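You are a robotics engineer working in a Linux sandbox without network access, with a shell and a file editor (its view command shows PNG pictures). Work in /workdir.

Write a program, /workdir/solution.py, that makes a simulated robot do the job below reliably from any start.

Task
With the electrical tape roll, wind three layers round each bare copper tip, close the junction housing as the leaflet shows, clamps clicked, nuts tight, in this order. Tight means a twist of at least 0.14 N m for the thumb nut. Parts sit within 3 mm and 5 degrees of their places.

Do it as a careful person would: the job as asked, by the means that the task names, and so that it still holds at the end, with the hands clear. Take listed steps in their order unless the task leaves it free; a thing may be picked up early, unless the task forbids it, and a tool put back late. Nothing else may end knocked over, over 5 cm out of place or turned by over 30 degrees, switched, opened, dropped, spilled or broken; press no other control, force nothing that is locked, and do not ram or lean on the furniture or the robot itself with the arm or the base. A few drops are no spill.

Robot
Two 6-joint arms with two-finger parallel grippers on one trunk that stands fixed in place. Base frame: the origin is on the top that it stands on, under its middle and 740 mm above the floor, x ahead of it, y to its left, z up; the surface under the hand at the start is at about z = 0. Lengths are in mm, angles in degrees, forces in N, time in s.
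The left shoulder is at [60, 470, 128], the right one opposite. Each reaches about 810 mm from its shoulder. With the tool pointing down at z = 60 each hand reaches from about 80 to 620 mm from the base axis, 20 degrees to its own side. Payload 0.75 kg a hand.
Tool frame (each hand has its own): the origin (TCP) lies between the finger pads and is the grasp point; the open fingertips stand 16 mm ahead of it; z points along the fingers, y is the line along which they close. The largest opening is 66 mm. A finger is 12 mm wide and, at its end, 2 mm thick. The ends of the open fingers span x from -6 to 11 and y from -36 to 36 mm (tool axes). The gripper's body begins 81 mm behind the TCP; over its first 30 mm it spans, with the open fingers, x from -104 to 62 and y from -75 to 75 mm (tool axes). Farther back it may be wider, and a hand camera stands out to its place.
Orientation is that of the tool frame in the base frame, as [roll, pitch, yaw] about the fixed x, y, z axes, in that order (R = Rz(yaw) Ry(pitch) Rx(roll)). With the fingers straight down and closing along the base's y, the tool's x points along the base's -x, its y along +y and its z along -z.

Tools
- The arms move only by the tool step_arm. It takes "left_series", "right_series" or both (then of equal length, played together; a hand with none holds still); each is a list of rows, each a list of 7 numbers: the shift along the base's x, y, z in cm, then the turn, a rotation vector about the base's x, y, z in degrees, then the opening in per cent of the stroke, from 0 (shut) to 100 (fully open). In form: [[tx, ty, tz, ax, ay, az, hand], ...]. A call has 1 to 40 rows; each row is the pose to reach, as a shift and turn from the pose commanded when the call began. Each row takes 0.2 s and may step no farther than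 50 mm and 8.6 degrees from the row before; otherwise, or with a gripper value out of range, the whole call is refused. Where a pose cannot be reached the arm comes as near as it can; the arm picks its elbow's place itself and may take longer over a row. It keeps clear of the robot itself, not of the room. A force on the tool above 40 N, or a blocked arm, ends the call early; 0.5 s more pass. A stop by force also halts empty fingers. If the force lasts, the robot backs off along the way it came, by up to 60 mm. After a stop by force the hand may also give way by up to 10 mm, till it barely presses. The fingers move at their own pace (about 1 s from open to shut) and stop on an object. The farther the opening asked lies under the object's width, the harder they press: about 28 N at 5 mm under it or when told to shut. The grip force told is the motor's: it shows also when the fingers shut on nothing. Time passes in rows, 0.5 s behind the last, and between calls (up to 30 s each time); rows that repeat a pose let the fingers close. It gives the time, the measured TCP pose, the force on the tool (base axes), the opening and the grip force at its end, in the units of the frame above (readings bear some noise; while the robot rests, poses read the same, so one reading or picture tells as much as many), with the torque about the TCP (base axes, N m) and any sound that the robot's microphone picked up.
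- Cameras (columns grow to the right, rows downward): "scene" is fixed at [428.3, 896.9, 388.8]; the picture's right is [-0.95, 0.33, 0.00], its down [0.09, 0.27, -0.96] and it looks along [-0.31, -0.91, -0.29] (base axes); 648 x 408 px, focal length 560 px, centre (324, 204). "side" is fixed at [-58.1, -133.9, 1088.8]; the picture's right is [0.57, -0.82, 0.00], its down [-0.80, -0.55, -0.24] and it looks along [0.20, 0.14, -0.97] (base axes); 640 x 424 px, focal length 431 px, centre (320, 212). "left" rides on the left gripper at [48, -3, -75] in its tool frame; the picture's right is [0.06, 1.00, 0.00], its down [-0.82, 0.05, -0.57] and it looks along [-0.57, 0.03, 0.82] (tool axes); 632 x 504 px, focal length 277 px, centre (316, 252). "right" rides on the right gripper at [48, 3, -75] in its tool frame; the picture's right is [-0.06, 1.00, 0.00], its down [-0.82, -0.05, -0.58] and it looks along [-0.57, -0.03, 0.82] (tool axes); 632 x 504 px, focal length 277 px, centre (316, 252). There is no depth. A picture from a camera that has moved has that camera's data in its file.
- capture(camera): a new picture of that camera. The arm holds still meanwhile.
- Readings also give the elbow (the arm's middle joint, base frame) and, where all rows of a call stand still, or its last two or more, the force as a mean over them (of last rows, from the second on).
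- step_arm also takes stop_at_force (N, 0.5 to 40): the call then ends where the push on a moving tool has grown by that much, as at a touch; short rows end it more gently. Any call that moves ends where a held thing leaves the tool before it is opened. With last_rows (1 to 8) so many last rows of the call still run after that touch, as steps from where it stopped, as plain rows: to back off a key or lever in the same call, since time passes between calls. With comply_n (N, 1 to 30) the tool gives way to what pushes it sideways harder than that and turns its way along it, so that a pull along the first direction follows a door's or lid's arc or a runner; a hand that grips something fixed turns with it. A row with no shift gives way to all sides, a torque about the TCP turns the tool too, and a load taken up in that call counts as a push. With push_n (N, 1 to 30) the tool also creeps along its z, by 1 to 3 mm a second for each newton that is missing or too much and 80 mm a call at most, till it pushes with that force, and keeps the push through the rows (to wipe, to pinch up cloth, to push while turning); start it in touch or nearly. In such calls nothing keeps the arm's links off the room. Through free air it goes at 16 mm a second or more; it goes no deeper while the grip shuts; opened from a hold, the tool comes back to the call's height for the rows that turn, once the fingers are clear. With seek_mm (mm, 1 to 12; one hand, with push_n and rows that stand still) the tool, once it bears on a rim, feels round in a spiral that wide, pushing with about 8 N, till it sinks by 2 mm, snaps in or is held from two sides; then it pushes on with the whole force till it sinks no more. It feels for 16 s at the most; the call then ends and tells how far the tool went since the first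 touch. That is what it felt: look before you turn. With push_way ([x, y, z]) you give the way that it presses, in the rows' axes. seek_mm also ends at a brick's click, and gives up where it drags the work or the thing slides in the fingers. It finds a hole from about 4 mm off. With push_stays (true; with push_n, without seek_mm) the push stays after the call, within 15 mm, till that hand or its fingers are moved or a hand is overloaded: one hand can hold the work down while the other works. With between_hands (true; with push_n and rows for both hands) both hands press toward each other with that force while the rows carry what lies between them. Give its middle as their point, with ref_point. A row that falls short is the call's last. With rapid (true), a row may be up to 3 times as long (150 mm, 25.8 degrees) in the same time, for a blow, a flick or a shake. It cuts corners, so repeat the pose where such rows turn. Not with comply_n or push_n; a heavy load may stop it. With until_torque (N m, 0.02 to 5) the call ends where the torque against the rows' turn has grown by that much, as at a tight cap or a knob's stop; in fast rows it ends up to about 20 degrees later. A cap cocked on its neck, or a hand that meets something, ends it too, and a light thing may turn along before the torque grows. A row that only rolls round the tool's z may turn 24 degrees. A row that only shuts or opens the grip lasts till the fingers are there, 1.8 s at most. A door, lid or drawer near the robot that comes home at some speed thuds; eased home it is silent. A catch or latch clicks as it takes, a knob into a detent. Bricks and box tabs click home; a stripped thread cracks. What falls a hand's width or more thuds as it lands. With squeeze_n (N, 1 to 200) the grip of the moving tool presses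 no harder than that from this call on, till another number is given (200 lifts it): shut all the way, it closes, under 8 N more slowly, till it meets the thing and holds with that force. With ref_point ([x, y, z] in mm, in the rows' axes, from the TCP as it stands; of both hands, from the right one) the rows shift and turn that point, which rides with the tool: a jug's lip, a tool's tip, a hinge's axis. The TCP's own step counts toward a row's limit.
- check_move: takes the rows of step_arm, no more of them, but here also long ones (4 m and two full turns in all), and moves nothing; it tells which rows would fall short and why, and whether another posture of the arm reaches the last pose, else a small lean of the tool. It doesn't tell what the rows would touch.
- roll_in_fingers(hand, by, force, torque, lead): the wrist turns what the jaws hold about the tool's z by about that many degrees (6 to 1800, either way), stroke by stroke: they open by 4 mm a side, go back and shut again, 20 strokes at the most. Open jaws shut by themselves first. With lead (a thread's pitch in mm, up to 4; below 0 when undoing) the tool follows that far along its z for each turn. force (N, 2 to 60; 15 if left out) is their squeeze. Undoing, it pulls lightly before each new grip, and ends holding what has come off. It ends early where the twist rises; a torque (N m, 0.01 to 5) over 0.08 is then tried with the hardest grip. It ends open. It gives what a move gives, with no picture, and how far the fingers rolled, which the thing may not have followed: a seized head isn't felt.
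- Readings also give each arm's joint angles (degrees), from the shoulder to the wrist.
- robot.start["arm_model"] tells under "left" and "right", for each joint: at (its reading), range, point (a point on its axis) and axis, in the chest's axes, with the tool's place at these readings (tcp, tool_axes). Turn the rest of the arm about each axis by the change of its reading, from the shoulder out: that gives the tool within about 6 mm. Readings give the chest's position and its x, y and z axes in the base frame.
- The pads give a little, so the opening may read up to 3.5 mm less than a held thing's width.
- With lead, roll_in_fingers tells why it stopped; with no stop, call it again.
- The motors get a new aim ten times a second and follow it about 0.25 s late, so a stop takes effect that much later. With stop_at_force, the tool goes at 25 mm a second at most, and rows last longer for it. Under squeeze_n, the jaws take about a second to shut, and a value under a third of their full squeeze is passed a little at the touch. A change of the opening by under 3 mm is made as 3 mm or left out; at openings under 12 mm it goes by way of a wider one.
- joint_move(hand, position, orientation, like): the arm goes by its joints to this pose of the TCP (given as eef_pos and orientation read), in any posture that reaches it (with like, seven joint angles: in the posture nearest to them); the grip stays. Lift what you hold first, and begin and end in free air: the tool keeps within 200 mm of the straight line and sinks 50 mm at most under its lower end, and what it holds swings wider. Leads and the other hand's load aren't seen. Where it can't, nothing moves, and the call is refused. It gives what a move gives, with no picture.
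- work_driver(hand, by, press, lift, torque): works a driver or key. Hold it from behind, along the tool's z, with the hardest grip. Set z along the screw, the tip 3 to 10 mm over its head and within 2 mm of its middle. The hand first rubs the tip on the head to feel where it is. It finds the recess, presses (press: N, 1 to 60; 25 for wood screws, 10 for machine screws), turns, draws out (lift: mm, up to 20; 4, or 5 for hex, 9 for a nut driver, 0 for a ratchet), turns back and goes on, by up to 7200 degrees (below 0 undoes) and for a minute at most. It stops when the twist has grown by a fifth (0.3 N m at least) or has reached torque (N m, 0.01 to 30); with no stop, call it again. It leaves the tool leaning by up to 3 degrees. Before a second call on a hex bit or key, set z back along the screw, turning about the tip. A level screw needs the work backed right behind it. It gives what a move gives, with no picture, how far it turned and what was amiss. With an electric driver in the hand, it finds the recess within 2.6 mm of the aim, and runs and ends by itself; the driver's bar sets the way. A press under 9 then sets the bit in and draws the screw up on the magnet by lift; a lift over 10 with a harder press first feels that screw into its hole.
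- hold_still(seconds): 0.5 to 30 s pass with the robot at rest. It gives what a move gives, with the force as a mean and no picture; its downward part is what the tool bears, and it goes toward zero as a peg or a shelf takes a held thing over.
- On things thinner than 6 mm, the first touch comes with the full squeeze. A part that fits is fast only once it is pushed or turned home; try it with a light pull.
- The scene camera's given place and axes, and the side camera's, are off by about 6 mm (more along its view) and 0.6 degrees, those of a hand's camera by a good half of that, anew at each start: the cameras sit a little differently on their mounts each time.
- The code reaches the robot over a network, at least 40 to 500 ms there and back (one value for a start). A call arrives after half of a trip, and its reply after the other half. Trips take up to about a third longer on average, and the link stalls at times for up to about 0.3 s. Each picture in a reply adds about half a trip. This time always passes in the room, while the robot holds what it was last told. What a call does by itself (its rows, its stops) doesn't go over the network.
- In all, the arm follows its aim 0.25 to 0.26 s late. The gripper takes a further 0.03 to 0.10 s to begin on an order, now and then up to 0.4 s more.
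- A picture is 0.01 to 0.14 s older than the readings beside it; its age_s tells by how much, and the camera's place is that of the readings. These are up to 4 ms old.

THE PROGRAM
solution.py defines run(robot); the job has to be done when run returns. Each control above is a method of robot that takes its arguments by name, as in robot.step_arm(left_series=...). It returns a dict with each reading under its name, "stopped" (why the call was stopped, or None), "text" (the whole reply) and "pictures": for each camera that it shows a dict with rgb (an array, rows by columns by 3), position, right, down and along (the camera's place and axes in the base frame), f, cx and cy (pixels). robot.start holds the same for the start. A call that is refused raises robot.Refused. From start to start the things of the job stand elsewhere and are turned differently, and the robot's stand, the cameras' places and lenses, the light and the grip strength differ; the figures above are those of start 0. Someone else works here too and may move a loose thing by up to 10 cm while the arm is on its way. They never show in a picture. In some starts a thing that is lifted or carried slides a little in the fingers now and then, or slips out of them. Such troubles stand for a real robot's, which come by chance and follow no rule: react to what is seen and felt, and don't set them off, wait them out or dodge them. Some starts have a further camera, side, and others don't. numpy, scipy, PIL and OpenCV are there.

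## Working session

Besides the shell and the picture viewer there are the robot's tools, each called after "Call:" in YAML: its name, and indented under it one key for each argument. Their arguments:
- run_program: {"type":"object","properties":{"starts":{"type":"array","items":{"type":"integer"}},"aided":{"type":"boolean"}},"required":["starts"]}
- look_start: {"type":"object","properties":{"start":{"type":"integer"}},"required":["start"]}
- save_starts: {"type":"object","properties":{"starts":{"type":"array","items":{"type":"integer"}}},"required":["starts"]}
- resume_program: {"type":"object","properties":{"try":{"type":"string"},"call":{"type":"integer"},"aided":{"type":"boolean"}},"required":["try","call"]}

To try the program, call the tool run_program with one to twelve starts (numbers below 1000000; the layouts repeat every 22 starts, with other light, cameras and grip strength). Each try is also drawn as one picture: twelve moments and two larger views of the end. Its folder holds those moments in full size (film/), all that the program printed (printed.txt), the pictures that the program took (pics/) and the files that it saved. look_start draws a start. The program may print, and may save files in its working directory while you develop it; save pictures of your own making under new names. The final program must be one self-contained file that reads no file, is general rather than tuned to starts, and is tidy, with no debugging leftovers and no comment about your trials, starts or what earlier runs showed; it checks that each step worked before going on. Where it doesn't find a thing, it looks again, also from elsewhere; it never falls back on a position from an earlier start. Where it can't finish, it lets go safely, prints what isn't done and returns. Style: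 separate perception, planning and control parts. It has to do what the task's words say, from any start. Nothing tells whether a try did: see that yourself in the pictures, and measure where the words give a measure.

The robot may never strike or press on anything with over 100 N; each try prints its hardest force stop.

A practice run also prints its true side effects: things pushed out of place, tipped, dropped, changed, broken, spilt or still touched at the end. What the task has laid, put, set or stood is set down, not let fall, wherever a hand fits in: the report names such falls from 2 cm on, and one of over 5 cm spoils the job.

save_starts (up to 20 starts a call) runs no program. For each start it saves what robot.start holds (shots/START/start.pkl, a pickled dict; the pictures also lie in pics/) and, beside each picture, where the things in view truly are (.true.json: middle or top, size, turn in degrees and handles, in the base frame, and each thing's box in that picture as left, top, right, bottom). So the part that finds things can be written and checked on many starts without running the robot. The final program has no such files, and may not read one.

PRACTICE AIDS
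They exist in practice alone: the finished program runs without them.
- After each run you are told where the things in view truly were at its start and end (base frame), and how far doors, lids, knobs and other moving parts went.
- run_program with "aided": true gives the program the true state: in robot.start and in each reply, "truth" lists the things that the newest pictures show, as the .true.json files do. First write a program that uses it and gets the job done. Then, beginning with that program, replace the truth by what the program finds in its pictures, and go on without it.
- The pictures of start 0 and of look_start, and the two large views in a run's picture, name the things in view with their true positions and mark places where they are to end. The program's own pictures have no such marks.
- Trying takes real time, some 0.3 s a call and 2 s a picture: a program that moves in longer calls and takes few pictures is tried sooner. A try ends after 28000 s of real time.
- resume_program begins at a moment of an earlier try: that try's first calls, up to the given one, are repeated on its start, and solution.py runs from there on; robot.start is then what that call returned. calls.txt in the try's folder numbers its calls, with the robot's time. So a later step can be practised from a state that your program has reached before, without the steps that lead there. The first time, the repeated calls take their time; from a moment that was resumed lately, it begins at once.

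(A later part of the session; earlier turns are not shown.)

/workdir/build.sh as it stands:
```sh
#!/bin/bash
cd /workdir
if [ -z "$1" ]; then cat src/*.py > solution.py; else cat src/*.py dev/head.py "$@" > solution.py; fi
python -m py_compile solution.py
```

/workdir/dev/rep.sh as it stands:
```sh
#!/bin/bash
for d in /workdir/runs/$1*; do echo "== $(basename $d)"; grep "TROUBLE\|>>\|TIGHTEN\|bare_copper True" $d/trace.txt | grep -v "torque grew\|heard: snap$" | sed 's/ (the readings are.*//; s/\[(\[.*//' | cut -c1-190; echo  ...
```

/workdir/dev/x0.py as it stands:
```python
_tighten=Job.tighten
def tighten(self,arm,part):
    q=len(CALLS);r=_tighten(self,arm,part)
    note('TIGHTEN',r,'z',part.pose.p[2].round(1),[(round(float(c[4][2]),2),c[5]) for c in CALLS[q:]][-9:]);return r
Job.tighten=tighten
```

View /workdir/runs/027_start115/film.png

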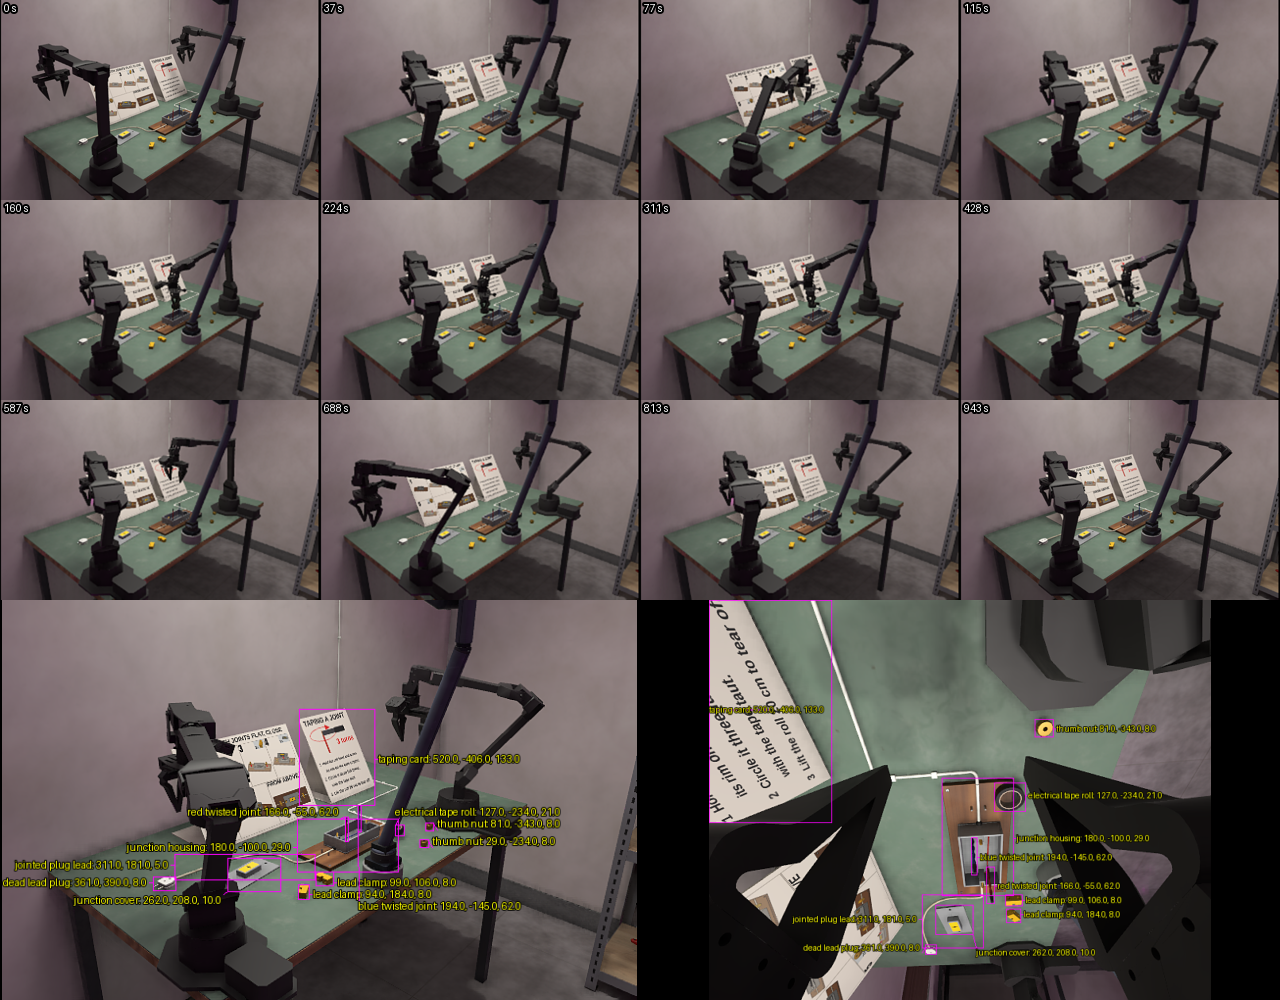

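```bash
cd /workdir && cat src/14_parts.py src/16_joints.py
```

```text
# ---- The loose parts. A part's frame lies in its middle, with z up as it is fitted.

def turns(step):
    return [lying(0, 0, yaw) for yaw in range(0, 360, step)]


class Kind:
    """half: half the size. symmetries: the turns that make no difference.
    rests: the ways in which it may lie on a level top. stops: those in which it is set down."""

    symmetries = turns(15) + [turn @ Pose(R=rot(X * 180)) for turn in turns(15)]
    rests = stops = [np.eye(3)]

    def resting(self, x, y, yaw, rest, level=0.0):
        return Pose((x, y, level + np.abs(rest[2]) @ self.half), rot(Z * yaw) @ rest)

    def blocks(self):
        """Boxes about the part's middle that hold it, each as its far upper corner."""
        return [self.half]


class Roll(Kind):
    name, half = "tape roll", np.array([24.5, 24.5, 8.5])
    CORE = (17.35, 18.9)

    def outline(self, eye):
        return drum_outline(self.half[0], self.half[2], eye)

    def core(self, eye):
        inner, outer = (circle(np.sign(eye[2]) * self.half[2] * Z, r, 60) for r in self.CORE)
        return joined([inner._replace(outward=-inner.outward), outer])

    def looks(self, view):
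        return np.maximum(view.not_table, soft_step(-view.grey, -32, 8))

    def stages(self, view, reaches, on_table, scale):
        if on_table:
            stages = [(self.outline, reach, self.looks(view)) for reach in reaches]
        else:
            stages = [(self.core, reach, 2.5 * view.redness) for reach in reaches]
        if scale < 1.8:
            return stages + [(self.outline, 2, None)]
        return stages + [(self.core, 3, 2.5 * view.redness),
                         (lambda eye: joined([self.core(eye), self.outline(eye)]), 2, None)]


class Nut(Kind):
    name, half = "thumb nut", np.array([10.7, 10.7, 8.0])
    symmetries = turns(15)
    rests = [np.eye(3), *(turn.R @ rot(X * 90) for turn in turns(30)), rot(X * 180)]
    stops = rests[:-1]
    # Its profile, from the plain collar underneath over the ribbed grip to the face.
    HEIGHTS, RADII = (-8.0, -5.3, -3.8, 7.0, 8.0), (8.8, 8.8, 10.95, 10.95, 10.1)
    RIBS, BORE, MOUTH = 11.2, 3.15, 3.8
    FLATS, FLATS_GAP = 45.0, 20.1       # the angle between flats, and the widest gap read on them

    def in_the_way(self, edges, eye, steps):
        """Whether the nut is met at one of these steps along the edges' lines of sight."""
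        points = edges.points + steps[:, None, None] * unit(eye - edges.points)
        radii = np.interp(points[..., 2], self.HEIGHTS, self.RADII, 0, 0)
        return (np.hypot(points[..., 0], points[..., 1]) < radii - 0.1).any(0)

    def ring(self, index):
        ring = circle(Z * self.HEIGHTS[index], self.RADII[index], 60)
        return ring._replace(outward=ring.outward + Z * np.sign(self.HEIGHTS[index]))

    def flanks(self, eye):
        radius, low, high = self.RIBS, *self.HEIGHTS[2:4]
        apart = np.degrees(np.arccos(min(radius / np.hypot(*eye[:2]), 1)))
        ways = [heading(bearing(eye) + turn) for turn in (-apart, apart)]
        return joined(line(radius * way + Z * low, radius * way + Z * high, way,
                           int(12 * (1 - abs(unit(eye)[2])))) for way in ways)

    def outline(self, eye, rings=(0, 2, 3, 4)):
        edges = joined([self.flanks(eye), *map(self.ring, rings)])
        return subset(edges, ~self.in_the_way(edges, eye, np.arange(-20, 20, 0.7)))

    def details(self, eye):
        near, bore, others = (4, self.BORE, (0, 2)) if eye[2] > 0 else (0, self.MOUTH, (2, 3, 4))
        if abs(unit(eye - Z * self.HEIGHTS[near])[2]) < 0.3:
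            return self.outline(eye)
        return joined([self.ring(near), circle(Z * self.HEIGHTS[near], bore, 30),
                       self.outline(eye, others)])

    def looks(self, view):
        warmth = np.log((view.colour[..., 0] + 8) / (view.colour[..., 2] + 8))
        glare = soft_step(np.maximum(view.grey + 30, view.rgb[..., 0]), 240, 10)
        return np.max([view.yellow, soft_step(warmth, 0.9, 0.1), glare], 0)

    def stages(self, view, reaches, on_table, scale):
        brass = (self.looks(view) if on_table else
                 np.sqrt(np.maximum(view.colour[..., 0] - view.colour[..., 2], 0) + 4) / 8)
        stages = [(self.outline, reach, brass) for reach in reaches]
        if scale < 1.6:
            return stages + [(self.outline, 2, None)]
        return stages + [(self.details, reach, None) for reach in (4, 2)]


class Clamp(Kind):
    name, half = "lead clamp", np.array([20.0, 8.0, 10.0])
    symmetries = turns(180)
    rests = [rot(X * angle) for angle in (0, 90, -90, 180)]
    stops = [turn.R @ rest for turn, rest in itertools.product(turns(30)[:6], rests[:3])]
    GROOVE, HOLE = (3.6, -3.4), 2.9
    BODIES = [((-20, -8, GROOVE[1]), (20, 8, 10)),
              ((-20, -8, -10), (-GROOVE[0], 8, 0)), ((GROOVE[0], -8, -10), (20, 8, 0))]
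    EDGES = placed(Pose(R=rot(90 * X)), prism(
        [(20, 10), (-20, 10), (-20, -10), (-GROOVE[0], -10), (-GROOVE[0], GROOVE[1]), GROOVE,
         (GROOVE[0], -10), (20, -10)], -8, 8, 1.3))

    def outline(self, eye):
        return silhouette(self.EDGES, eye, self.BODIES)

    def details(self, eye):
        holes = [circle((x, 0, 10 * np.sign(eye[2])), self.HOLE, 16) for x in (-PIN_X, PIN_X)]
        return joined([unblocked(self.EDGES, eye, self.BODIES)]
                      + (holes if abs(unit(eye)[2]) > 0.5 else []))

    def looks(self, view):
        return view.yellow

    def stages(self, view, reaches, on_table, scale):
        return ([(self.outline, reach, view.yellow) for reach in reaches]
                + [(self.details, 2, None)])


class Cover(Kind):
    name, half = "cover", np.array([40.0, 75.0, 10.0])
    symmetries = turns(180)
    stops = [turn.R for turn in turns(30)[:6]]
    PLATE, HANDLE, LABEL, HOLE = 3.3, (15.0, 29.5), (12.05, 26.05), 3.9
    BODIES = [(-half, (40, 75, PLATE - 10)), ((-HANDLE[0], -HANDLE[1], -10), (*HANDLE, 10))]
    TOP, FOOT = rectangle(40, 75, PLATE - 10, 2.5), rectangle(40, 75, -10, 2.5)

    def blocks(self):
        return [np.array(high) for _, high in self.BODIES]

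    def label(self, eye):
        return rectangle(*self.LABEL, 9.8, 1.5)

    def outline(self, eye):
        return unblocked(joined([subset(self.TOP, ~facing(self.TOP, eye)),
                                 subset(self.FOOT, facing(self.FOOT, eye))]), eye, self.BODIES[1:])

    def details(self, eye):
        holes = [circle((0, y, self.PLATE - 10), self.HOLE, 16) for y in (-STUD_Y, STUD_Y)]
        return unblocked(joined([self.label(eye), self.TOP, *holes]), eye, self.BODIES[1:])

    def looks(self, view):
        return view.not_table

    def stages(self, view, reaches, on_table, scale):
        return ([(self.label, reach, view.yellow) for reach in reaches]
                + [(self.outline, reach, view.not_table) for reach in (10, 5) if on_table]
                + [(self.details, reach, None) for reach in (3, 2)])


ROLL, NUT, CLAMP, COVER = Roll(), Nut(), Clamp(), Cover()


def fit_part(view, kind, guess, spread, on_table=True):
    """The pose of a part near the guess, and the fit. `spread` is the guess's covariance."""
    camera = view.camera.inv()
    scale = view.f / np.linalg.norm(camera(guess.p))
    slack = 3.5 * scale * np.sqrt(spread.diagonal()[:3].max())
    reaches = [r for r in (28, 18, 10, 6, 4) if r < max(slack, 6.5)]
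    fit = fit_shape(view, lambda x: camera @ guess.moved(x), spread,
                    kind.stages(view, reaches, on_table, scale))
    return guess.moved(fit.x), fit


def levelled(pose, guess):
    """The pose with no other tilt than the guess has."""
    return Pose(pose.p, rot(guess.twist_to(pose)[3:] * Z) @ guess.R)


def hide_part(view, kind, pose, grow=3):
    in_camera = view.camera.inv() @ pose
    points = in_camera(kind.outline(in_camera.inv().p).points)
    if len(points) > 2 and points[:, 2].min() > 5:
        view.hide(points, grow)


TABLE_CELL = 2.0
TABLE_GRID = np.meshgrid(np.arange(-150, 620, TABLE_CELL), np.arange(-720, 720, TABLE_CELL))
Sighting = namedtuple("Sighting", "score kind pose")


def roll_guesses(view, level_at):
    solid, known = top_view(view, ROLL.looks(view), 2 * ROLL.half[2], TABLE_GRID)
    radius = np.hypot(*np.meshgrid(*[np.arange(-18, 19) * TABLE_CELL] * 2))
    ring, bare = (radius > 18) & (radius < 24), (radius < 9) | ((radius > 28) & (radius < 35))
    score = cv2.filter2D(((solid - 0.5) * known).astype(np.float32), -1,
                         ring / ring.sum() - bare / bare.sum())
    for row, column in np.argwhere((score == cv2.dilate(score, np.ones((21, 21)))) & (score > 0.3)):
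        x, y = TABLE_GRID[0][row, column], TABLE_GRID[1][row, column]
        yield [(ROLL, ROLL.resting(x, y, 0, np.eye(3), level_at((x, y, 0))))]


def yellow_guesses(view, level_at):
    """For each yellow patch, the parts that it might belong to."""
    mask = cv2.morphologyEx(((NUT.looks(view) > 0.5) & (view.hidden == 0)).astype(np.uint8),
                            cv2.MORPH_CLOSE, np.ones((3, 3), np.uint8))
    count, labels, stats, middles = cv2.connectedComponentsWithStats(mask)
    for i in np.flatnonzero(stats[1:, cv2.CC_STAT_AREA] > 50) + 1:
        level = level_at(view.on_plane(middles[i], 20))
        points = view.on_plane(np.argwhere(labels == i)[:, ::-1], level + 9)
        middle = points.mean(0)
        seen = view.camera.inv()(middle)
        area = len(points) * (seen[2] / view.f) ** 2 * unit(seen)[2]
        yaw = bearing(np.linalg.eigh(np.cov(points[:, :2].T))[1][:, 1])
        guesses = []
        if 170 < area < 650:
            # From afar a nut looks alike however it lies.
            guesses += [(NUT, NUT.resting(*middle[:2], 0, rest, level))
                        for rest in NUT.rests[:None if np.linalg.norm(seen) < 180 else 1]]
        if 430 < area < 1600:
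            guesses += [(CLAMP, CLAMP.resting(*middle[:2], yaw, rest, level))
                        for rest in CLAMP.rests]
        if 400 < area < 1700:
            x, y, _ = view.on_plane(middles[i], level + 20)
            guesses.append((COVER, COVER.resting(x, y, yaw + 90, np.eye(3), level)))
        yield guesses


def table_around(view, kind, pose):
    """The share of bare table in a ring round the part."""
    ring = circle(pose.p * (1, 1, 0), np.hypot(*kind.half[:2]) + 14, 40).points
    pixels = view.project(ring)[None]
    return 1 - np.mean(np.r_[sample(view.not_table, pixels)[view.shows(pixels)], 1.0])


def outline_contrast(view, kind, pose):
    """By how much the picture looks more like the part just inside its outline than outside."""
    in_camera = view.camera.inv() @ pose
    pixels, _, across = in_picture(view, in_camera, kind.outline(in_camera.inv().p))
    offset = max(3.0, 2 * view.f / np.linalg.norm(in_camera.p))
    inside, outside = (np.clip(pixels + k * across, -10, 2000)[None] for k in (-offset, offset))
    image, seen = kind.looks(view), view.shows(inside) & view.shows(outside)
    step = (sample(image, inside) - sample(image, outside)) * seen
    return float(step.sum() / max(seen.sum(), 0.7 * seen.size, 1))


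def sight_part(view, kind, guess):
    """The sighting of a part that rests about as guessed; it scores 0 if there is none."""
    pose, fit = fit_part(view, kind, guess, spread_of(4.5, 4.5, 2.5, 0.7, 0.7, 10))
    seen = fit.support > 0.5 and fit.count > 30 and abs(fit.x[2]) < 7
    nearness = 1.2 - np.linalg.norm(guess.p - view.camera.p) / 1500
    score = fit.support * outline_contrast(view, kind, pose) * nearness if seen else 0.0
    return Sighting(score, kind, levelled(pose, guess))


def detect_parts(view, level_at):
    """The loose parts that the view shows. level_at(point) is the height of the top there."""
    sightings = []
    for guesses in itertools.chain(roll_guesses(view, level_at), yellow_guesses(view, level_at)):
        rivals = [sight_part(view, kind, guess) for kind, guess in guesses
                  if np.linalg.norm(guess.p - view.camera.p) < 520
                  and (level_at(guess.p) > 0 or table_around(view, kind, guess) > 0.3)]
        sightings += sorted((s for s in rivals if s.score > 0.4), key=lambda s: -s.score)[:1]
    return sightings


class TableMap:
    """What else is on the table: slim things such as leads, which are low, and broad ones
    ahead of the robot's feet such as the cards, which rise with a slope."""

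    LOW_HEIGHT, TALL_SLOPE, FEET_END = 9.0, np.radians(68), 175.0

    def __init__(self):
        self.weight, self.covered = np.zeros((2, *TABLE_GRID[0].shape), np.float32)
        self.to_low = self.to_tall = np.full(TABLE_GRID[0].shape, 1000, np.float32)

    def add(self, view):
        """Take in a view in which the known things are hidden."""
        evidence, known = top_view(view, view.not_table, 3, TABLE_GRID)
        x, y, z = view.camera.p
        weight = known * (1e5 / ((TABLE_GRID[0] - x) ** 2 + (TABLE_GRID[1] - y) ** 2 + z * z)) ** 3
        self.weight += weight
        self.covered += weight * evidence

    def settle(self):
        _, labels, stats, _ = cv2.connectedComponentsWithStats(
            (self.covered > 0.45 * self.weight).astype(np.uint8))
        low = ((labels > 0) & (stats[labels, cv2.CC_STAT_AREA] > 40)).astype(np.uint8)
        tall = low * (TABLE_GRID[0] > self.FEET_END)
        for operation, cells in ((cv2.MORPH_CLOSE, 5), (cv2.MORPH_OPEN, 25), (cv2.MORPH_CLOSE, 61)):
            tall = cv2.morphologyEx(tall, operation, np.ones((cells, cells), np.uint8))
        self.to_low = TABLE_CELL * cv2.distanceTransform(1 - low, cv2.DIST_L2, 5)
        self.to_tall = TABLE_CELL * (cv2.distanceTransform(1 - tall, cv2.DIST_L2, 5)
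                                     - cv2.distanceTransform(tall, cv2.DIST_L2, 5))

    def distance(self, points):
        cells = (points[None, :, :2] - (TABLE_GRID[0][0, 0], TABLE_GRID[1][0, 0])) / TABLE_CELL
        heights = points[:, 2]
        low = np.hypot(sample(self.to_low, cells)[0], np.maximum(heights - self.LOW_HEIGHT, 0))
        tall = (sample(self.to_tall, cells)[0] * np.sin(self.TALL_SLOPE)
                + heights * np.cos(self.TALL_SLOPE))
        return min(low.min(), tall.min())


# ---- The wire joints. `end` is the housing's frame, turned so that the joint lies at +y.

def joint_pixels(view, end, angle, lengths, offsets):
    """Pixels along a joint that is bent by this angle, a row for each offset from its axis."""
    axis = end.R @ rot(X * angle) @ Z
    points = end(JOINT_PIVOT) + np.outer(lengths, axis)
    aside = unit(np.cross(axis, points.mean(0) - view.camera.p))
    return view.project(points + np.outer(offsets, aside)[:, None])


def bare_copper(view, end):
    """Whether an upright tip shows copper rather than black tape."""
    pixels = joint_pixels(view, end, 0, JOINT_LENGTH - np.linspace(COPPER_LENGTH - 1.5, 2.5, 18),
                          np.linspace(-2, 2, 9))
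    bare = (view.colour[..., 0] - view.colour[..., 2]) / 6 + np.maximum(view.grey - 50, 0) / 25
    return np.convolve(sample(bare, pixels).mean(1), np.ones(5) / 5, "valid").min() > 1.2


def joint_angle(view, end):
    """By what angle a joint is bent, from its red or blue twist; None if it is not seen."""
    logs = np.log(view.colour + 8)
    colours = soft_step(view.redness, 0.6, 0.15), soft_step(logs[..., 2] - logs[..., 0], 0.5, 0.15)
    angles, scores = np.arange(-20, 101, 4), []
    for angle in angles:
        pixels = joint_pixels(view, end, angle, np.linspace(25, 62, 30), np.linspace(-4, 4, 17))
        scores.append(max(np.convolve(sample(colour, pixels).mean(1), np.ones(9) / 9, "valid").max()
                          for colour in colours))
    scores = np.array(scores)
    return angles[scores > 0.9 * scores.max()].mean() if scores.max() > 0.5 else None
```

```bash
cd /workdir && cut -d' ' -f4- runs/027_start114/calls.txt | sort | uniq -c; grep -h "TROUBLE.*left the fingers\|TROUBLE.*lost" runs/*/trace.txt | cut -c1-140; ./build.sh dev/x0.py; cat tools.py | head -60; cat dev/lib.py
```

```text
    165 capture
     10 joint_move
    734 step_arm
TROUBLE the left nut Trouble('the thumb nut has left the fingers') 2151.7
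TROUBLE the left nut Trouble('the thumb nut has left the fingers') 902.6
TROUBLE taping the left tip Trouble('the thumb nut has left the fingers') 100.0
TROUBLE taping the left tip Trouble('the thumb nut has left the fingers') 161.8
TROUBLE the left nut Trouble('the thumb nut has left the fingers') 283.7
TROUBLE the left nut Trouble('the thumb nut has left the fingers') 772.3
TROUBLE the right nut Trouble('the thumb nut has left the fingers') 1159.0
TROUBLE the right nut Trouble('the thumb nut has left the fingers') 409.6
TROUBLE the right nut Trouble('the thumb nut has left the fingers') 1127.5
import pickle, json, numpy as np, cv2
from PIL import Image
def load(s): return pickle.load(open(f'/workdir/shots/{s}/start.pkl','rb'))
def truth(s,c='scene'): return json.load(open(f'/workdir/shots/{s}/pics/000_{c}.true.json'))['things']
def montage(ims,cols,out,scale=1.0):
    ims=[cv2.resize(i,None,fx=scale,fy=scale,interpolation=cv2.INTER_AREA if scale<1 else cv2.INTER_CUBIC) for i in ims]
    h=max(i.shape[0] for i in ims); w=max(i.shape[1] for i in ims)
    rows=(len(ims)+cols-1)//cols
    M=np.zeros((rows*h,cols*w,3),np.uint8)
    for k,i in enumerate(ims):
        M[(k//cols)*h:(k//cols)*h+i.shape[0],(k%cols)*w:(k%cols)*w+i.shape[1]]=i
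    Image.fromarray(M).save(out)
def crop(im,x0,y0,x1,y1,z=4,gamma=1.0,grid=0):
    c=im[max(y0,0):y1,max(x0,0):x1]
    if gamma!=1: c=(255*(c/255.)**gamma).astype(np.uint8)
    c=cv2.resize(c,None,fx=z,fy=z,interpolation=cv2.INTER_CUBIC)
    if grid:
        for x in range((x0//grid+1)*grid,x1,grid):
            cv2.line(c,(int((x-x0+.5)*z),0),(int((x-x0+.5)*z),8),(255,255,0),1); cv2.putText(c,str(x),(int((x-x0)*z)-10,20),0,0.4,(255,255,0),1)
        for y in range((y0//grid+1)*grid,y1,grid):
            cv2.line(c,(0,int((y-y0+.5)*z)),(8,int((y-y0+.5)*z)),(255,255,0),1); cv2.putText(c,str(y),(10,int((y-y0)*z)+5),0,0.4,(255,255,0),1)
    return c
def pics(f):
    L=pickle.load(open(f,'rb'))
    return [dict(list(r['pictures'].values())[0],cam=list(r['pictures'])[0]) for r in L]
import sys,glob,types; sys.path.insert(0,'/workdir')
from tools import *
import numpy as np
np.set_printoptions(suppress=True,linewidth=170,precision=2)
for f in sorted(glob.glob('/workdir/src/[0-8]*.py')): exec(compile(open(f).read(),f,'exec'))
def rpose(rd,h): return Pose(rd[h+'_eef_pos'],Rotation.from_euler('xyz',rd[h+'_orientation'],degrees=True).as_matrix())
def campose(p):
    u,_,v=np.linalg.svd(np.column_stack([p['right'],p['down'],p['along']]));return Pose(p['position'],u@v)
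def draw(view,pose,edges,z=1,col=(0,255,255),im=None,box=None):
    im=cv2.resize(view.rgb,None,fx=z,fy=z,interpolation=cv2.INTER_CUBIC) if im is None else im
    at=pose(edges.points if hasattr(edges,'points') else edges)
    for u in view.pixels(at)[at[:,2]>5]:
        if np.abs(u).max()<3000: cv2.circle(im,(int(((u[0]+.5)*z-.5)*16),int(((u[1]+.5)*z-.5)*16)),12,col,-1,cv2.LINE_AA,4)
    return im
def views(run):
    o=[]
    D=pickle.load(open(glob.glob(f'/workdir/runs/{run}*/log.pkl')[0],'rb'))
    T={h:np.median([table_colour(d) for d in D if d['hand']==h][:30] or [np.ones(3)],axis=0) for h in('left','right')}
    for d in D:
        v=View(d,d.get('table',T[d['hand']]),Pose(*d['tool']),Pose(*d['mount']),d['gap'],d['q']);v.hide_fingers();v.tag=d['tag'];v.hand=d['hand'];v.q=d['q'];v.d=d;o.append(v)
    return o
def some(run,idx=None,tags=None):
    D=[d for f in sorted(glob.glob(glob.glob(f'/workdir/runs/{run}*')[0]+'/log*.pkl')) for d in pickle.load(open(f,'rb'))]
    def dec(d):
        if isinstance(d['rgb'],bytes): d['rgb']=cv2.imdecode(np.frombuffer(d['rgb'],np.uint8),1)
        return d
    if 'table' not in D[0]: T={h:np.median([table_colour(d) for d in D if d['hand']==h][:30] or [np.ones(3)],axis=0) for h in('left','right')}
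    for i,d in enumerate(D):
        if (idx is None or i in idx) and (tags is None or d['tag'] in tags):
            d=dec(dict(d));v=View(d,d['table'] if 'table' in d else T[d['hand']],Pose(*d['tool']),Pose(*d['mount']),d['gap'],d['q']);v.hide_fingers();v.d=d;v.i=i;v.tag=d['tag'];v.hand=d['hand'];yield v
```

Call:
run_program:
  starts: [111,112,114,115,119,120]
  aided: true

```text
start 111: the program ran to its end; ended at 1457 s after 770 calls; force stops 1, the hardest at 43 N; side effects: none; picture: runs/028_start111/film.png
truly, at the start (base frame, mm): electrical tape roll middle [109.0, -307.0, 9.0], turned -142.0 degrees; junction housing middle [180.0, 0.0, 29.0], turned -90.0 degrees; junction cover middle [185.0, 294.0, 10.0], turned 111.0 degrees; lead clamp middle [56.0, 201.0, 8.0], turned 59.0 degrees; thumb nut middle [175.0, -215.0, 8.0], turned -124.0 degrees; lead clamp middle [85.0, 328.0, 8.0], turned -19.0 degrees; thumb nut middle [55.0, -162.0, 8.0], turned 9.0 degrees; blue twisted joint middle [194.0, -45.0, 62.0], turned to 0.0 degrees (shut 0.0, open 90.0); red twisted joint middle [166.0, 45.0, 62.0], turned to 0.0 degrees (shut 0.0, open 90.0); jointed plug lead middle [311.0, 281.0, 5.0]; leaflet middle [510.0, 165.0, 133.0], turned -85.0 degrees; taping card middle [510.0, -246.0, 133.0], turned -87.0 degrees; dead lead plug middle [361.0, 490.0, 8.0], turned -175.0 degrees
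truly, at the end (base frame, mm): electrical tape roll middle [110.0, -305.0, 9.0], turned -142.0 degrees; junction housing middle [180.0, 0.0, 29.0], turned -90.0 degrees; junction cover middle [180.0, -1.0, 58.0], turned 90.0 degrees; lead clamp middle [180.0, -112.0, 22.0], turned -90.0 degrees; thumb nut middle [180.0, 64.0, 60.0], turned 67.0 degrees; lead clamp middle [180.0, 112.0, 22.0], turned -90.0 degrees; thumb nut middle [180.0, -64.0, 60.0], turned -172.0 degrees; jointed plug lead middle [311.0, 281.0, 5.0]; dead lead plug middle [361.0, 490.0, 8.0], turned -175.0 degrees; taping card middle [510.0, -246.0, 133.0], turned -87.0 degrees; leaflet middle [510.0, 165.0, 133.0], turned -85.0 degrees
truly, parts that move: blue twisted joint turns from 0 (shut) to 90 (open) degrees: 0 at the start, 0 to 90 on the way, 90 at the end; red twisted joint turns from 0 (shut) to 90 (open) degrees: 0 at the start, 0 to 90 on the way, 90 at the end
All steps are done.

start 112: the program ran to its end; ended at 601 s after 463 calls; force stops 0; side effects: none; picture: runs/028_start112/film.png
truly, at the start (base frame, mm): electrical tape roll middle [296.0, -309.0, 9.0], turned 47.0 degrees; junction housing middle [180.0, -100.0, 29.0], turned -90.0 degrees; junction cover middle [209.0, 224.0, 10.0], turned -76.0 degrees; lead clamp middle [24.0, 184.0, 8.0], turned 144.0 degrees; thumb nut middle [147.0, -317.0, 8.0], turned -156.0 degrees; lead clamp middle [92.0, 273.0, 8.0], turned 11.0 degrees; thumb nut middle [51.0, -204.0, 8.0], turned 160.0 degrees; blue twisted joint middle [194.0, -145.0, 62.0], turned to 0.0 degrees (shut 0.0, open 90.0); red twisted joint middle [166.0, -55.0, 62.0], turned to 0.0 degrees (shut 0.0, open 90.0);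 jointed plug lead middle [311.0, 181.0, 5.0]; leaflet middle [532.0, 22.0, 133.0], turned -90.0 degrees; taping card middle [516.0, -335.0, 133.0], turned -96.0 degrees; dead lead plug middle [361.0, 390.0, 8.0], turned -175.0 degrees
truly, at the end (base frame, mm): electrical tape roll middle [183.0, -118.0, 25.0], turned -154.0 degrees; junction housing middle [180.0, -100.0, 29.0], turned -90.0 degrees; junction cover middle [209.0, 224.0, 10.0], turned -76.0 degrees; lead clamp middle [24.0, 184.0, 8.0], turned 144.0 degrees; thumb nut middle [147.0, -317.0, 8.0], turned -156.0 degrees; lead clamp middle [92.0, 273.0, 8.0], turned 11.0 degrees; thumb nut middle [51.0, -204.0, 8.0], turned 160.0 degrees; dead lead plug middle [361.0, 390.0, 8.0], turned -175.0 degrees; blue twisted joint middle [194.0, -145.0, 62.0], turned to 0.0 degrees (shut 0.0, open 90.0); jointed plug lead middle [311.0, 181.0, 5.0]; taping card middle [516.0, -335.0, 133.0], turned -96.0 degrees; red twisted joint middle [166.0, -55.0, 62.0], turned to 0.2 degrees (shut 0.0, open 90.0)
truly, parts that move: blue twisted joint turns from 0 (shut) to 90 (open) degrees: 0 at the start, 0 to 0 on the way, 0 at the end; red twisted joint turns from 0 (shut) to 90 (open) degrees: 0 at the start, 0 to 0.5 on the way, 0.2 at the end
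Trouble with taping the left tip: the tape roll has left the fingers
Trouble with taping the left tip: no loose tape roll is in sight
Trouble with taping the left tip: no loose tape roll is in sight
Trouble with taping the left tip: no loose tape roll is in sight
Not done: taping the left tip, taping the right tip, putting the roll back, bending the left joint, bending the right joint, the left clamp, the right clamp, the cover, the left nut, the right nut

start 114: the program ran to its end; ended at 1289 s after 719 calls; force stops 0; side effects: none; picture: runs/028_start114/film.png
truly, at the start (base frame, mm): electrical tape roll middle [198.0, -370.0, 9.0], turned -8.0 degrees; junction housing middle [180.0, -50.0, 29.0], turned -90.0 degrees; junction cover middle [246.0, 276.0, 10.0], turned -73.0 degrees; lead clamp middle [74.0, 219.0, 8.0], turned -128.0 degrees; thumb nut middle [35.0, -238.0, 8.0], turned 66.0 degrees; lead clamp middle [17.0, 338.0, 8.0], turned -176.0 degrees; thumb nut middle [85.0, -26.0, 8.0], turned -36.0 degrees; blue twisted joint middle [194.0, -95.0, 62.0], turned to 0.0 degrees (shut 0.0, open 90.0); leaflet middle [512.0, 48.0, 133.0], turned -91.0 degrees; jointed plug lead middle [311.0, 231.0, 5.0]; red twisted joint middle [166.0, -5.0, 62.0], turned to 0.0 degrees (shut 0.0, open 90.0); dead lead plug middle [361.0, 440.0, 8.0], turned -175.0 degrees; taping card middle [495.0, -371.0, 133.0], turned -93.0 degrees
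truly, at the end (base frame, mm): electrical tape roll middle [198.0, -369.0, 9.0], turned -7.0 degrees; junction housing middle [180.0, -50.0, 29.0], turned -90.0 degrees; junction cover middle [179.0, -51.0, 58.0], turned -90.0 degrees; lead clamp middle [180.0, 62.0, 22.0], turned 90.0 degrees; thumb nut middle [180.0, 14.0, 60.0], turned -117.0 degrees; lead clamp middle [180.0, -162.0, 22.0], turned 90.0 degrees; thumb nut middle [180.0, -114.0, 60.0], turned -178.0 degrees; dead lead plug middle [361.0, 440.0, 8.0], turned -175.0 degrees; jointed plug lead middle [311.0, 231.0, 5.0]; taping card middle [495.0, -371.0, 133.0], turned -93.0 degrees; blue twisted joint middle [194.0, -57.0, 24.0], turned to 90.0 degrees (shut 0.0, open 90.0); red twisted joint middle [166.0, -43.0, 24.0], turned to 90.0 degrees (shut 0.0, open 90.0)
truly, parts that move: blue twisted joint turns from 0 (shut) to 90 (open) degrees: 0 at the start, 0 to 90 on the way, 90 at the end; red twisted joint turns from 0 (shut) to 90 (open) degrees: 0 at the start, 0 to 90 on the way, 90 at the end
All steps are done.

start 115: the program ran to its end; ended at 1393 s after 737 calls; force stops 0; side effects: none; picture: runs/028_start115/film.png
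truly, at the start (base frame, mm): electrical tape roll middle [287.0, -429.0, 9.0], turned -38.0 degrees; junction housing middle [180.0, -100.0, 29.0], turned -90.0 degrees; junction cover middle [262.0, 208.0, 10.0], turned -83.0 degrees; lead clamp middle [99.0, 106.0, 8.0], turned -89.0 degrees; thumb nut middle [81.0, -343.0, 8.0], turned 135.0 degrees; lead clamp middle [94.0, 184.0, 8.0], turned -146.0 degrees; thumb nut middle [29.0, -234.0, 8.0], turned 112.0 degrees; taping card middle [520.0, -406.0, 133.0], turned -89.0 degrees; dead lead plug middle [361.0, 390.0, 8.0], turned -175.0 degrees; blue twisted joint middle [194.0, -145.0, 62.0], turned to 0.0 degrees (shut 0.0, open 90.0); jointed plug lead middle [311.0, 181.0, 5.0]
truly, at the end (base frame, mm): electrical tape roll middle [287.0, -427.0, 9.0], turned -42.0 degrees; junction housing middle [180.0, -100.0, 29.0], turned -90.0 degrees; junction cover middle [180.0, -100.0, 58.0], turned -90.0 degrees; lead clamp middle [180.0, -212.0, 22.0], turned -90.0 degrees; thumb nut middle [180.0, -164.0, 60.0], turned -40.0 degrees; lead clamp middle [180.0, 12.0, 22.0], turned 90.0 degrees; thumb nut middle [180.0, -36.0, 60.0], turned -82.0 degrees; dead lead plug middle [361.0, 390.0, 8.0], turned -175.0 degrees; jointed plug lead middle [311.0, 181.0, 5.0]; taping card middle [520.0, -406.0, 133.0], turned -89.0 degrees; blue twisted joint middle [194.0, -107.0, 24.0], turned to 90.0 degrees (shut 0.0, open 90.0); red twisted joint middle [166.0, -93.0, 24.0], turned to 90.0 degrees (shut 0.0, open 90.0)
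truly, parts that move: blue twisted joint turns from 0 (shut) to 90 (open) degrees: 0 at the start, 0 to 90 on the way, 90 at the end; red twisted joint turns from 0 (shut) to 90 (open) degrees: 0 at the start, 0 to 90 on the way, 90 at the end
All steps are done.

start 119: the program ran to its end; ended at 1026 s after 611 calls; force stops 0; side effects: none; picture: runs/028_start119/film.png
truly, at the start (base frame, mm): electrical tape roll middle [39.0, -326.0, 9.0], turned -61.0 degrees; junction housing middle [180.0, 0.0, 29.0], turned -90.0 degrees; junction cover middle [238.0, 447.0, 10.0], turned -55.0 degrees; lead clamp middle [88.0, 230.0, 8.0], turned -123.0 degrees; thumb nut middle [43.0, -105.0, 8.0], turned 116.0 degrees; lead clamp middle [20.0, 280.0, 8.0], turned -42.0 degrees; thumb nut middle [92.0, -173.0, 8.0], turned 148.0 degrees; taping card middle [492.0, -294.0, 133.0], turned -81.0 degrees; dead lead plug middle [361.0, 490.0, 8.0], turned -175.0 degrees; jointed plug lead middle [311.0, 281.0, 5.0]; leaflet middle [497.0, 98.0, 133.0], turned -88.0 degrees
truly, at the end (base frame, mm): electrical tape roll middle [39.0, -327.0, 9.0], turned 93.0 degrees; junction housing middle [180.0, 0.0, 29.0], turned -90.0 degrees; junction cover middle [238.0, 447.0, 10.0], turned -55.0 degrees; lead clamp middle [88.0, 230.0, 8.0], turned -123.0 degrees; thumb nut middle [43.0, -105.0, 8.0], turned 116.0 degrees; lead clamp middle [180.0, 112.0, 22.0], turned -90.0 degrees; thumb nut middle [92.0, -173.0, 8.0], turned 148.0 degrees; jointed plug lead middle [311.0, 281.0, 5.0]; dead lead plug middle [361.0, 490.0, 8.0], turned -175.0 degrees; taping card middle [492.0, -294.0, 133.0], turned -81.0 degrees; leaflet middle [497.0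, 98.0, 133.0], turned -88.0 degrees
truly, parts that move: blue twisted joint turns from 0 (shut) to 90 (open) degrees: 0 at the start, 0 to 90 on the way, 90 at the end; red twisted joint turns from 0 (shut) to 90 (open) degrees: 0 at the start, 0 to 90 on the way, 90 at the end
Trouble with the right clamp: the right hand was held up: hand out of reach, approached as far as the arm can: row 5 (row 5: the arm would meet the robot's body; short by 5.0 mm and 0.0 degrees)
Trouble with the right clamp: the right hand was held up: hand out of reach, approached as far as the arm can: row 13 (row 13: the arm would meet the robot's body; short by 16.0 mm and 3.0 degrees)
Trouble with the right clamp: the right hand was held up: hand out of reach, approached as far as the arm can: row 13 (row 13: the arm would meet the robot's body; short by 20.0 mm and 4.0 degrees)
Trouble with the right clamp: the right hand was held up: hand out of reach, approached as far as the arm can: row 13 (row 13: the arm would meet the robot's body; short by 13.0 mm and 3.0 degrees)
Not done: the right clamp, the cover, the left nut, the right nut

start 120: the program ran to its end; ended at 1254 s after 727 calls; force stops 1, the hardest at 40 N; side effects: none; picture: runs/028_start120/film.png
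truly, at the start (base frame, mm): electrical tape roll middle [47.0, -286.0, 9.0], turned -58.0 degrees; junction housing middle [180.0, 0.0, 29.0], turned -90.0 degrees; junction cover middle [267.0, 317.0, 10.0], turned -103.0 degrees; lead clamp middle [18.0, 108.0, 8.0], turned 136.0 degrees; thumb nut middle [216.0, -354.0, 8.0], turned 67.0 degrees; lead clamp middle [42.0, 333.0, 8.0], turned 130.0 degrees; thumb nut middle [183.0, -275.0, 8.0], turned 147.0 degrees; blue twisted joint middle [194.0, -45.0, 62.0], turned to 0.0 degrees (shut 0.0, open 90.0); red twisted joint middle [166.0, 45.0, 62.0], turned to 0.0 degrees (shut 0.0, open 90.0); taping card middle [504.0, -276.0, 133.0], turned -89.0 degrees; leaflet middle [505.0, 106.0, 133.0], turned -89.0 degrees; jointed plug lead middle [310.0, 281.0, 5.0]
truly, at the end (base frame, mm): electrical tape roll middle [51.0, -287.0, 9.0], turned -51.0 degrees; junction housing middle [180.0, 0.0, 29.0], turned -90.0 degrees; junction cover middle [179.0, 1.0, 58.0], turned -90.0 degrees; lead clamp middle [180.0, 112.0, 22.0], turned -90.0 degrees; thumb nut middle [180.0, -64.0, 60.0], turned -100.0 degrees; lead clamp middle [180.0, -112.0, 22.0], turned -90.0 degrees; thumb nut middle [180.0, 64.0, 60.0], turned -60.0 degrees; jointed plug lead middle [310.0, 281.0, 5.0]; dead lead plug middle [361.0, 490.0, 8.0], turned -175.0 degrees; taping card middle [504.0, -276.0, 133.0], turned -89.0 degrees; leaflet middle [505.0, 106.0, 133.0], turned -89.0 degrees
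truly, parts that move: blue twisted joint turns from 0 (shut) to 90 (open) degrees: 0 at the start, 0 to 90 on the way, 90 at the end; red twisted joint turns from 0 (shut) to 90 (open) degrees: 0 at the start, 0 to 90 on the way, 90 at the end
All steps are done.
```

```bash
cd /workdir; dev/rep.sh 028; grep -n -B12 -A3 "TROUBLE" runs/028_start112/trace.txt | head -24 | cut -c1-200
```

```text
== 028_start111
  >> 957.2 r stopped in row 2 (right hand): the force on the tool passed its limit at 43 N
TIGHTEN True z 60.6 [(-0.02, 32.9), (-0.06, 32.9), (0.03, 32.9), (0.07, 32.9), (0.11, 19.8), (0.33, 19.8), (0.39, 19.8), (0.47, 19.8)]
TIGHTEN True z 60.5 [(-0.06, 32.9), (-0.07, 32.9), (0.09, 32.9), (0.04, 19.8), (0.32, 19.8), (0.38, 19.8), (0.45, 19.8)]
looks again: 1 picks: 9 presses: 0
== 028_start112
  >> 256.9 r heard: thud | stopped in row 17 (right hand): the held thing left the tool; the commanded pose is now the measured one
TROUBLE taping the left tip Trouble('the tape roll has left the fingers') 257.7
TROUBLE taping the left tip Trouble('no loose tape roll is in sight') 368.9
TROUBLE taping the left tip Trouble('no loose tape roll is in sight') 481.4
TROUBLE taping the left tip Trouble('no loose tape roll is in sight') 594.3
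looks again: 10 picks: 1 presses: 0
== 028_start114
TIGHTEN True z 60.6 [(-0.04, 32.9), (-0.06, 32.9), (-0.06, 32.9), (0.1, 32.9), (0.02, 20.0), (0.36, 20.0), (0.4, 20.0), (0.43, 20.0)]
TIGHTEN True z 60.2 [(-0.09, 32.9), (0.05, 32.9), (0.06, 32.9), (-0.04, 32.9), (-0.04, 19.6), (0.24, 19.6), (0.31, 19.6), (0.41, 19.6), (0.49, 20.0)]
looks again: 1 picks: 10 presses: 0
== 028_start115
TIGHTEN True z 60.6 [(0.0, 32.9), (-0.05, 32.9), (0.05, 32.8), (-0.01, 32.9), (0.04, 19.7), (0.29, 19.7), (0.36, 19.7), (0.43, 19.7)]
TIGHTEN True z 60.1 [(0.0, 33.0), (-0.09, 33.0), (0.11, 33.0), (0.03, 19.6), (0.35, 19.7), (0.37, 19.7), (0.4, 19.7), (0.45, 19.8)]
looks again: 2 picks: 9 presses: 0
== 028_start119
  >> 814.6 r right hand out of reach, approached as far as the arm can: row 5 (row 5: the arm would meet the robot's body; short by 5.0 mm and 0.0 degrees) | the right forearm leant on somet
TROUBLE the right clamp Trouble("the right hand was held up: hand out of reach, approached as far as the arm can: row 5 (row 5: the arm would meet the robot's body; short by 5.0 mm and 0.0 d
  >> 881.6 r right hand out of reach, approached as far as the arm can: row 13 (row 13: the arm would meet the robot's body; short by 16.0 mm and 3.0 degrees)
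TROUBLE the right clamp Trouble("the right hand was held up: hand out of reach, approached as far as the arm can: row 13 (row 13: the arm would meet the robot's body; short by 16.0 mm and 3.
  >> 948.1 r right hand out of reach, approached as far as the arm can: row 13 (row 13: the arm would meet the robot's body; short by 20.0 mm and 4.0 degrees)
TROUBLE the right clamp Trouble("the right hand was held up: hand out of reach, approached as far as the arm can: row 13 (row 13: the arm would meet the robot's body; short by 20.0 mm and 4.
  >> 1013.4 r right hand out of reach, approached as far as the arm can: row 13 (row 13: the arm would meet the robot's body; short by 13.0 mm and 3.0 degrees) | the right forearm leant on s
TROUBLE the right clamp Trouble("the right hand was held up: hand out of reach, approached as far as the arm can: row 13 (row 13: the arm would meet the robot's body; short by 13.0 mm and 3.
looks again: 4 picks: 7 presses: 0
== 028_start120
TIGHTEN True z 60.1 [(-0.01, 32.9), (-0.08, 32.9), (0.08, 32.9), (-0.05, 19.6), (0.4, 19.7), (0.42, 19.7), (0.47, 19.7)]
  >> 1120.1 r stopped in row 5 (right hand): the force on the tool passed its limit at 40 N
TIGHTEN True z 60.0 [(0.0, 32.9), (-0.04, 32.9), (0.09, 32.9), (0.0, 19.7), (0.37, 19.7), (0.41, 19.7), (0.42, 19.7)]
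looks again: 1 picks: 10 presses: 1
562-   housing [ 0.09 -0.16 -0.11 -0.03 -0.08 -0.  ] 0.98 178
563-  . 245.4 r swing<wind 4 [207.5 -52.6 110.7] F [-0.4  7.2  0.1] g 47.6 
564-   orbit -4 r 45.3 z -0.6 e [-1.7  0.2 -0.6]
565-  . 246.8 r swing<wind 4 [206.3 -63.2 112. ] F [-0.7  7.5  0.3] g 47.6 
566-   orbit -18 r 46.1 z 0.7 e [-0.3  1.5  0.7]
567-  . 248.2 r swing<wind 4 [201.2 -76.  111.8] F [ 0.7  7.1 -1.6] g 47.6 
568-   orbit -34 r 47.1 z 0.5 e [ 0.  -0.3  0.5]
569-  . 249.6 r swing<wind 4 [192.1 -83.9 112.6] F [ 1.1  7.7 -0.4] g 47.6 
570-   orbit -49 r 45.6 z 1.3 e [-0.8  1.   1.3]
571-  . 252.4 r tape<attempt 11 [189.1 -82.6 201.1] F [-0.4  0.9 -5.4] g 47.6 
572-  >> 256.9 r heard: thud | stopped in row 17 (right hand): the held thing left the tool; the commanded pose is now the measured one
573-  . 257.7 r tape<attempt 17 [189.  -84.2 341.5] F [-1.5 -6.3 -5.2] g 0.0 
574:TROUBLE taping the left tip Trouble('the tape roll has left the fingers') 257.7
575-  . 258.7 l park<free_hands 2 [199.6 398.2 246.9] F [-0.4 -1.2  2.4] g 66.1 
576-  . 261.9 r park<free_hands 13 [ 198.4 -401.1  252. ] F [2.  1.7 2.9] g 0.0 
577-  . 262.9 l travel<look_again 2 [198.6 400.8 251.8] F [ 0.2 -0.8 -1.4] g 66.1 
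--
1064-   fit tape roll  [-2.4 -5.2 -1.2 -0.  -0.1 -0.1] 0.38 23
1065-   fit tape roll  [-2.2  9.5  1.4 -0.  -0.   0.4] 0.30 18
1066-   fit tape roll  [-0.5 -0.6  0.2  0.   0.  -0. ] 0.28 17
1067-   fit tape roll  [ 0.3  1.5 -0.1  0.  -0.1  0.3] 0.50 30
1068-   fit tape roll  [-4.   1.6  0.5 -0.1  0.  -0.1] 0.28 17
1069-   fit cover  [-0.1  1.   0.6  0.1 -0.   0. ] 1.00 216
1070-   fit lead clamp  [ 1.2 -1.4  1.2 -0.   0.2 -3.7] 0.49 105
```

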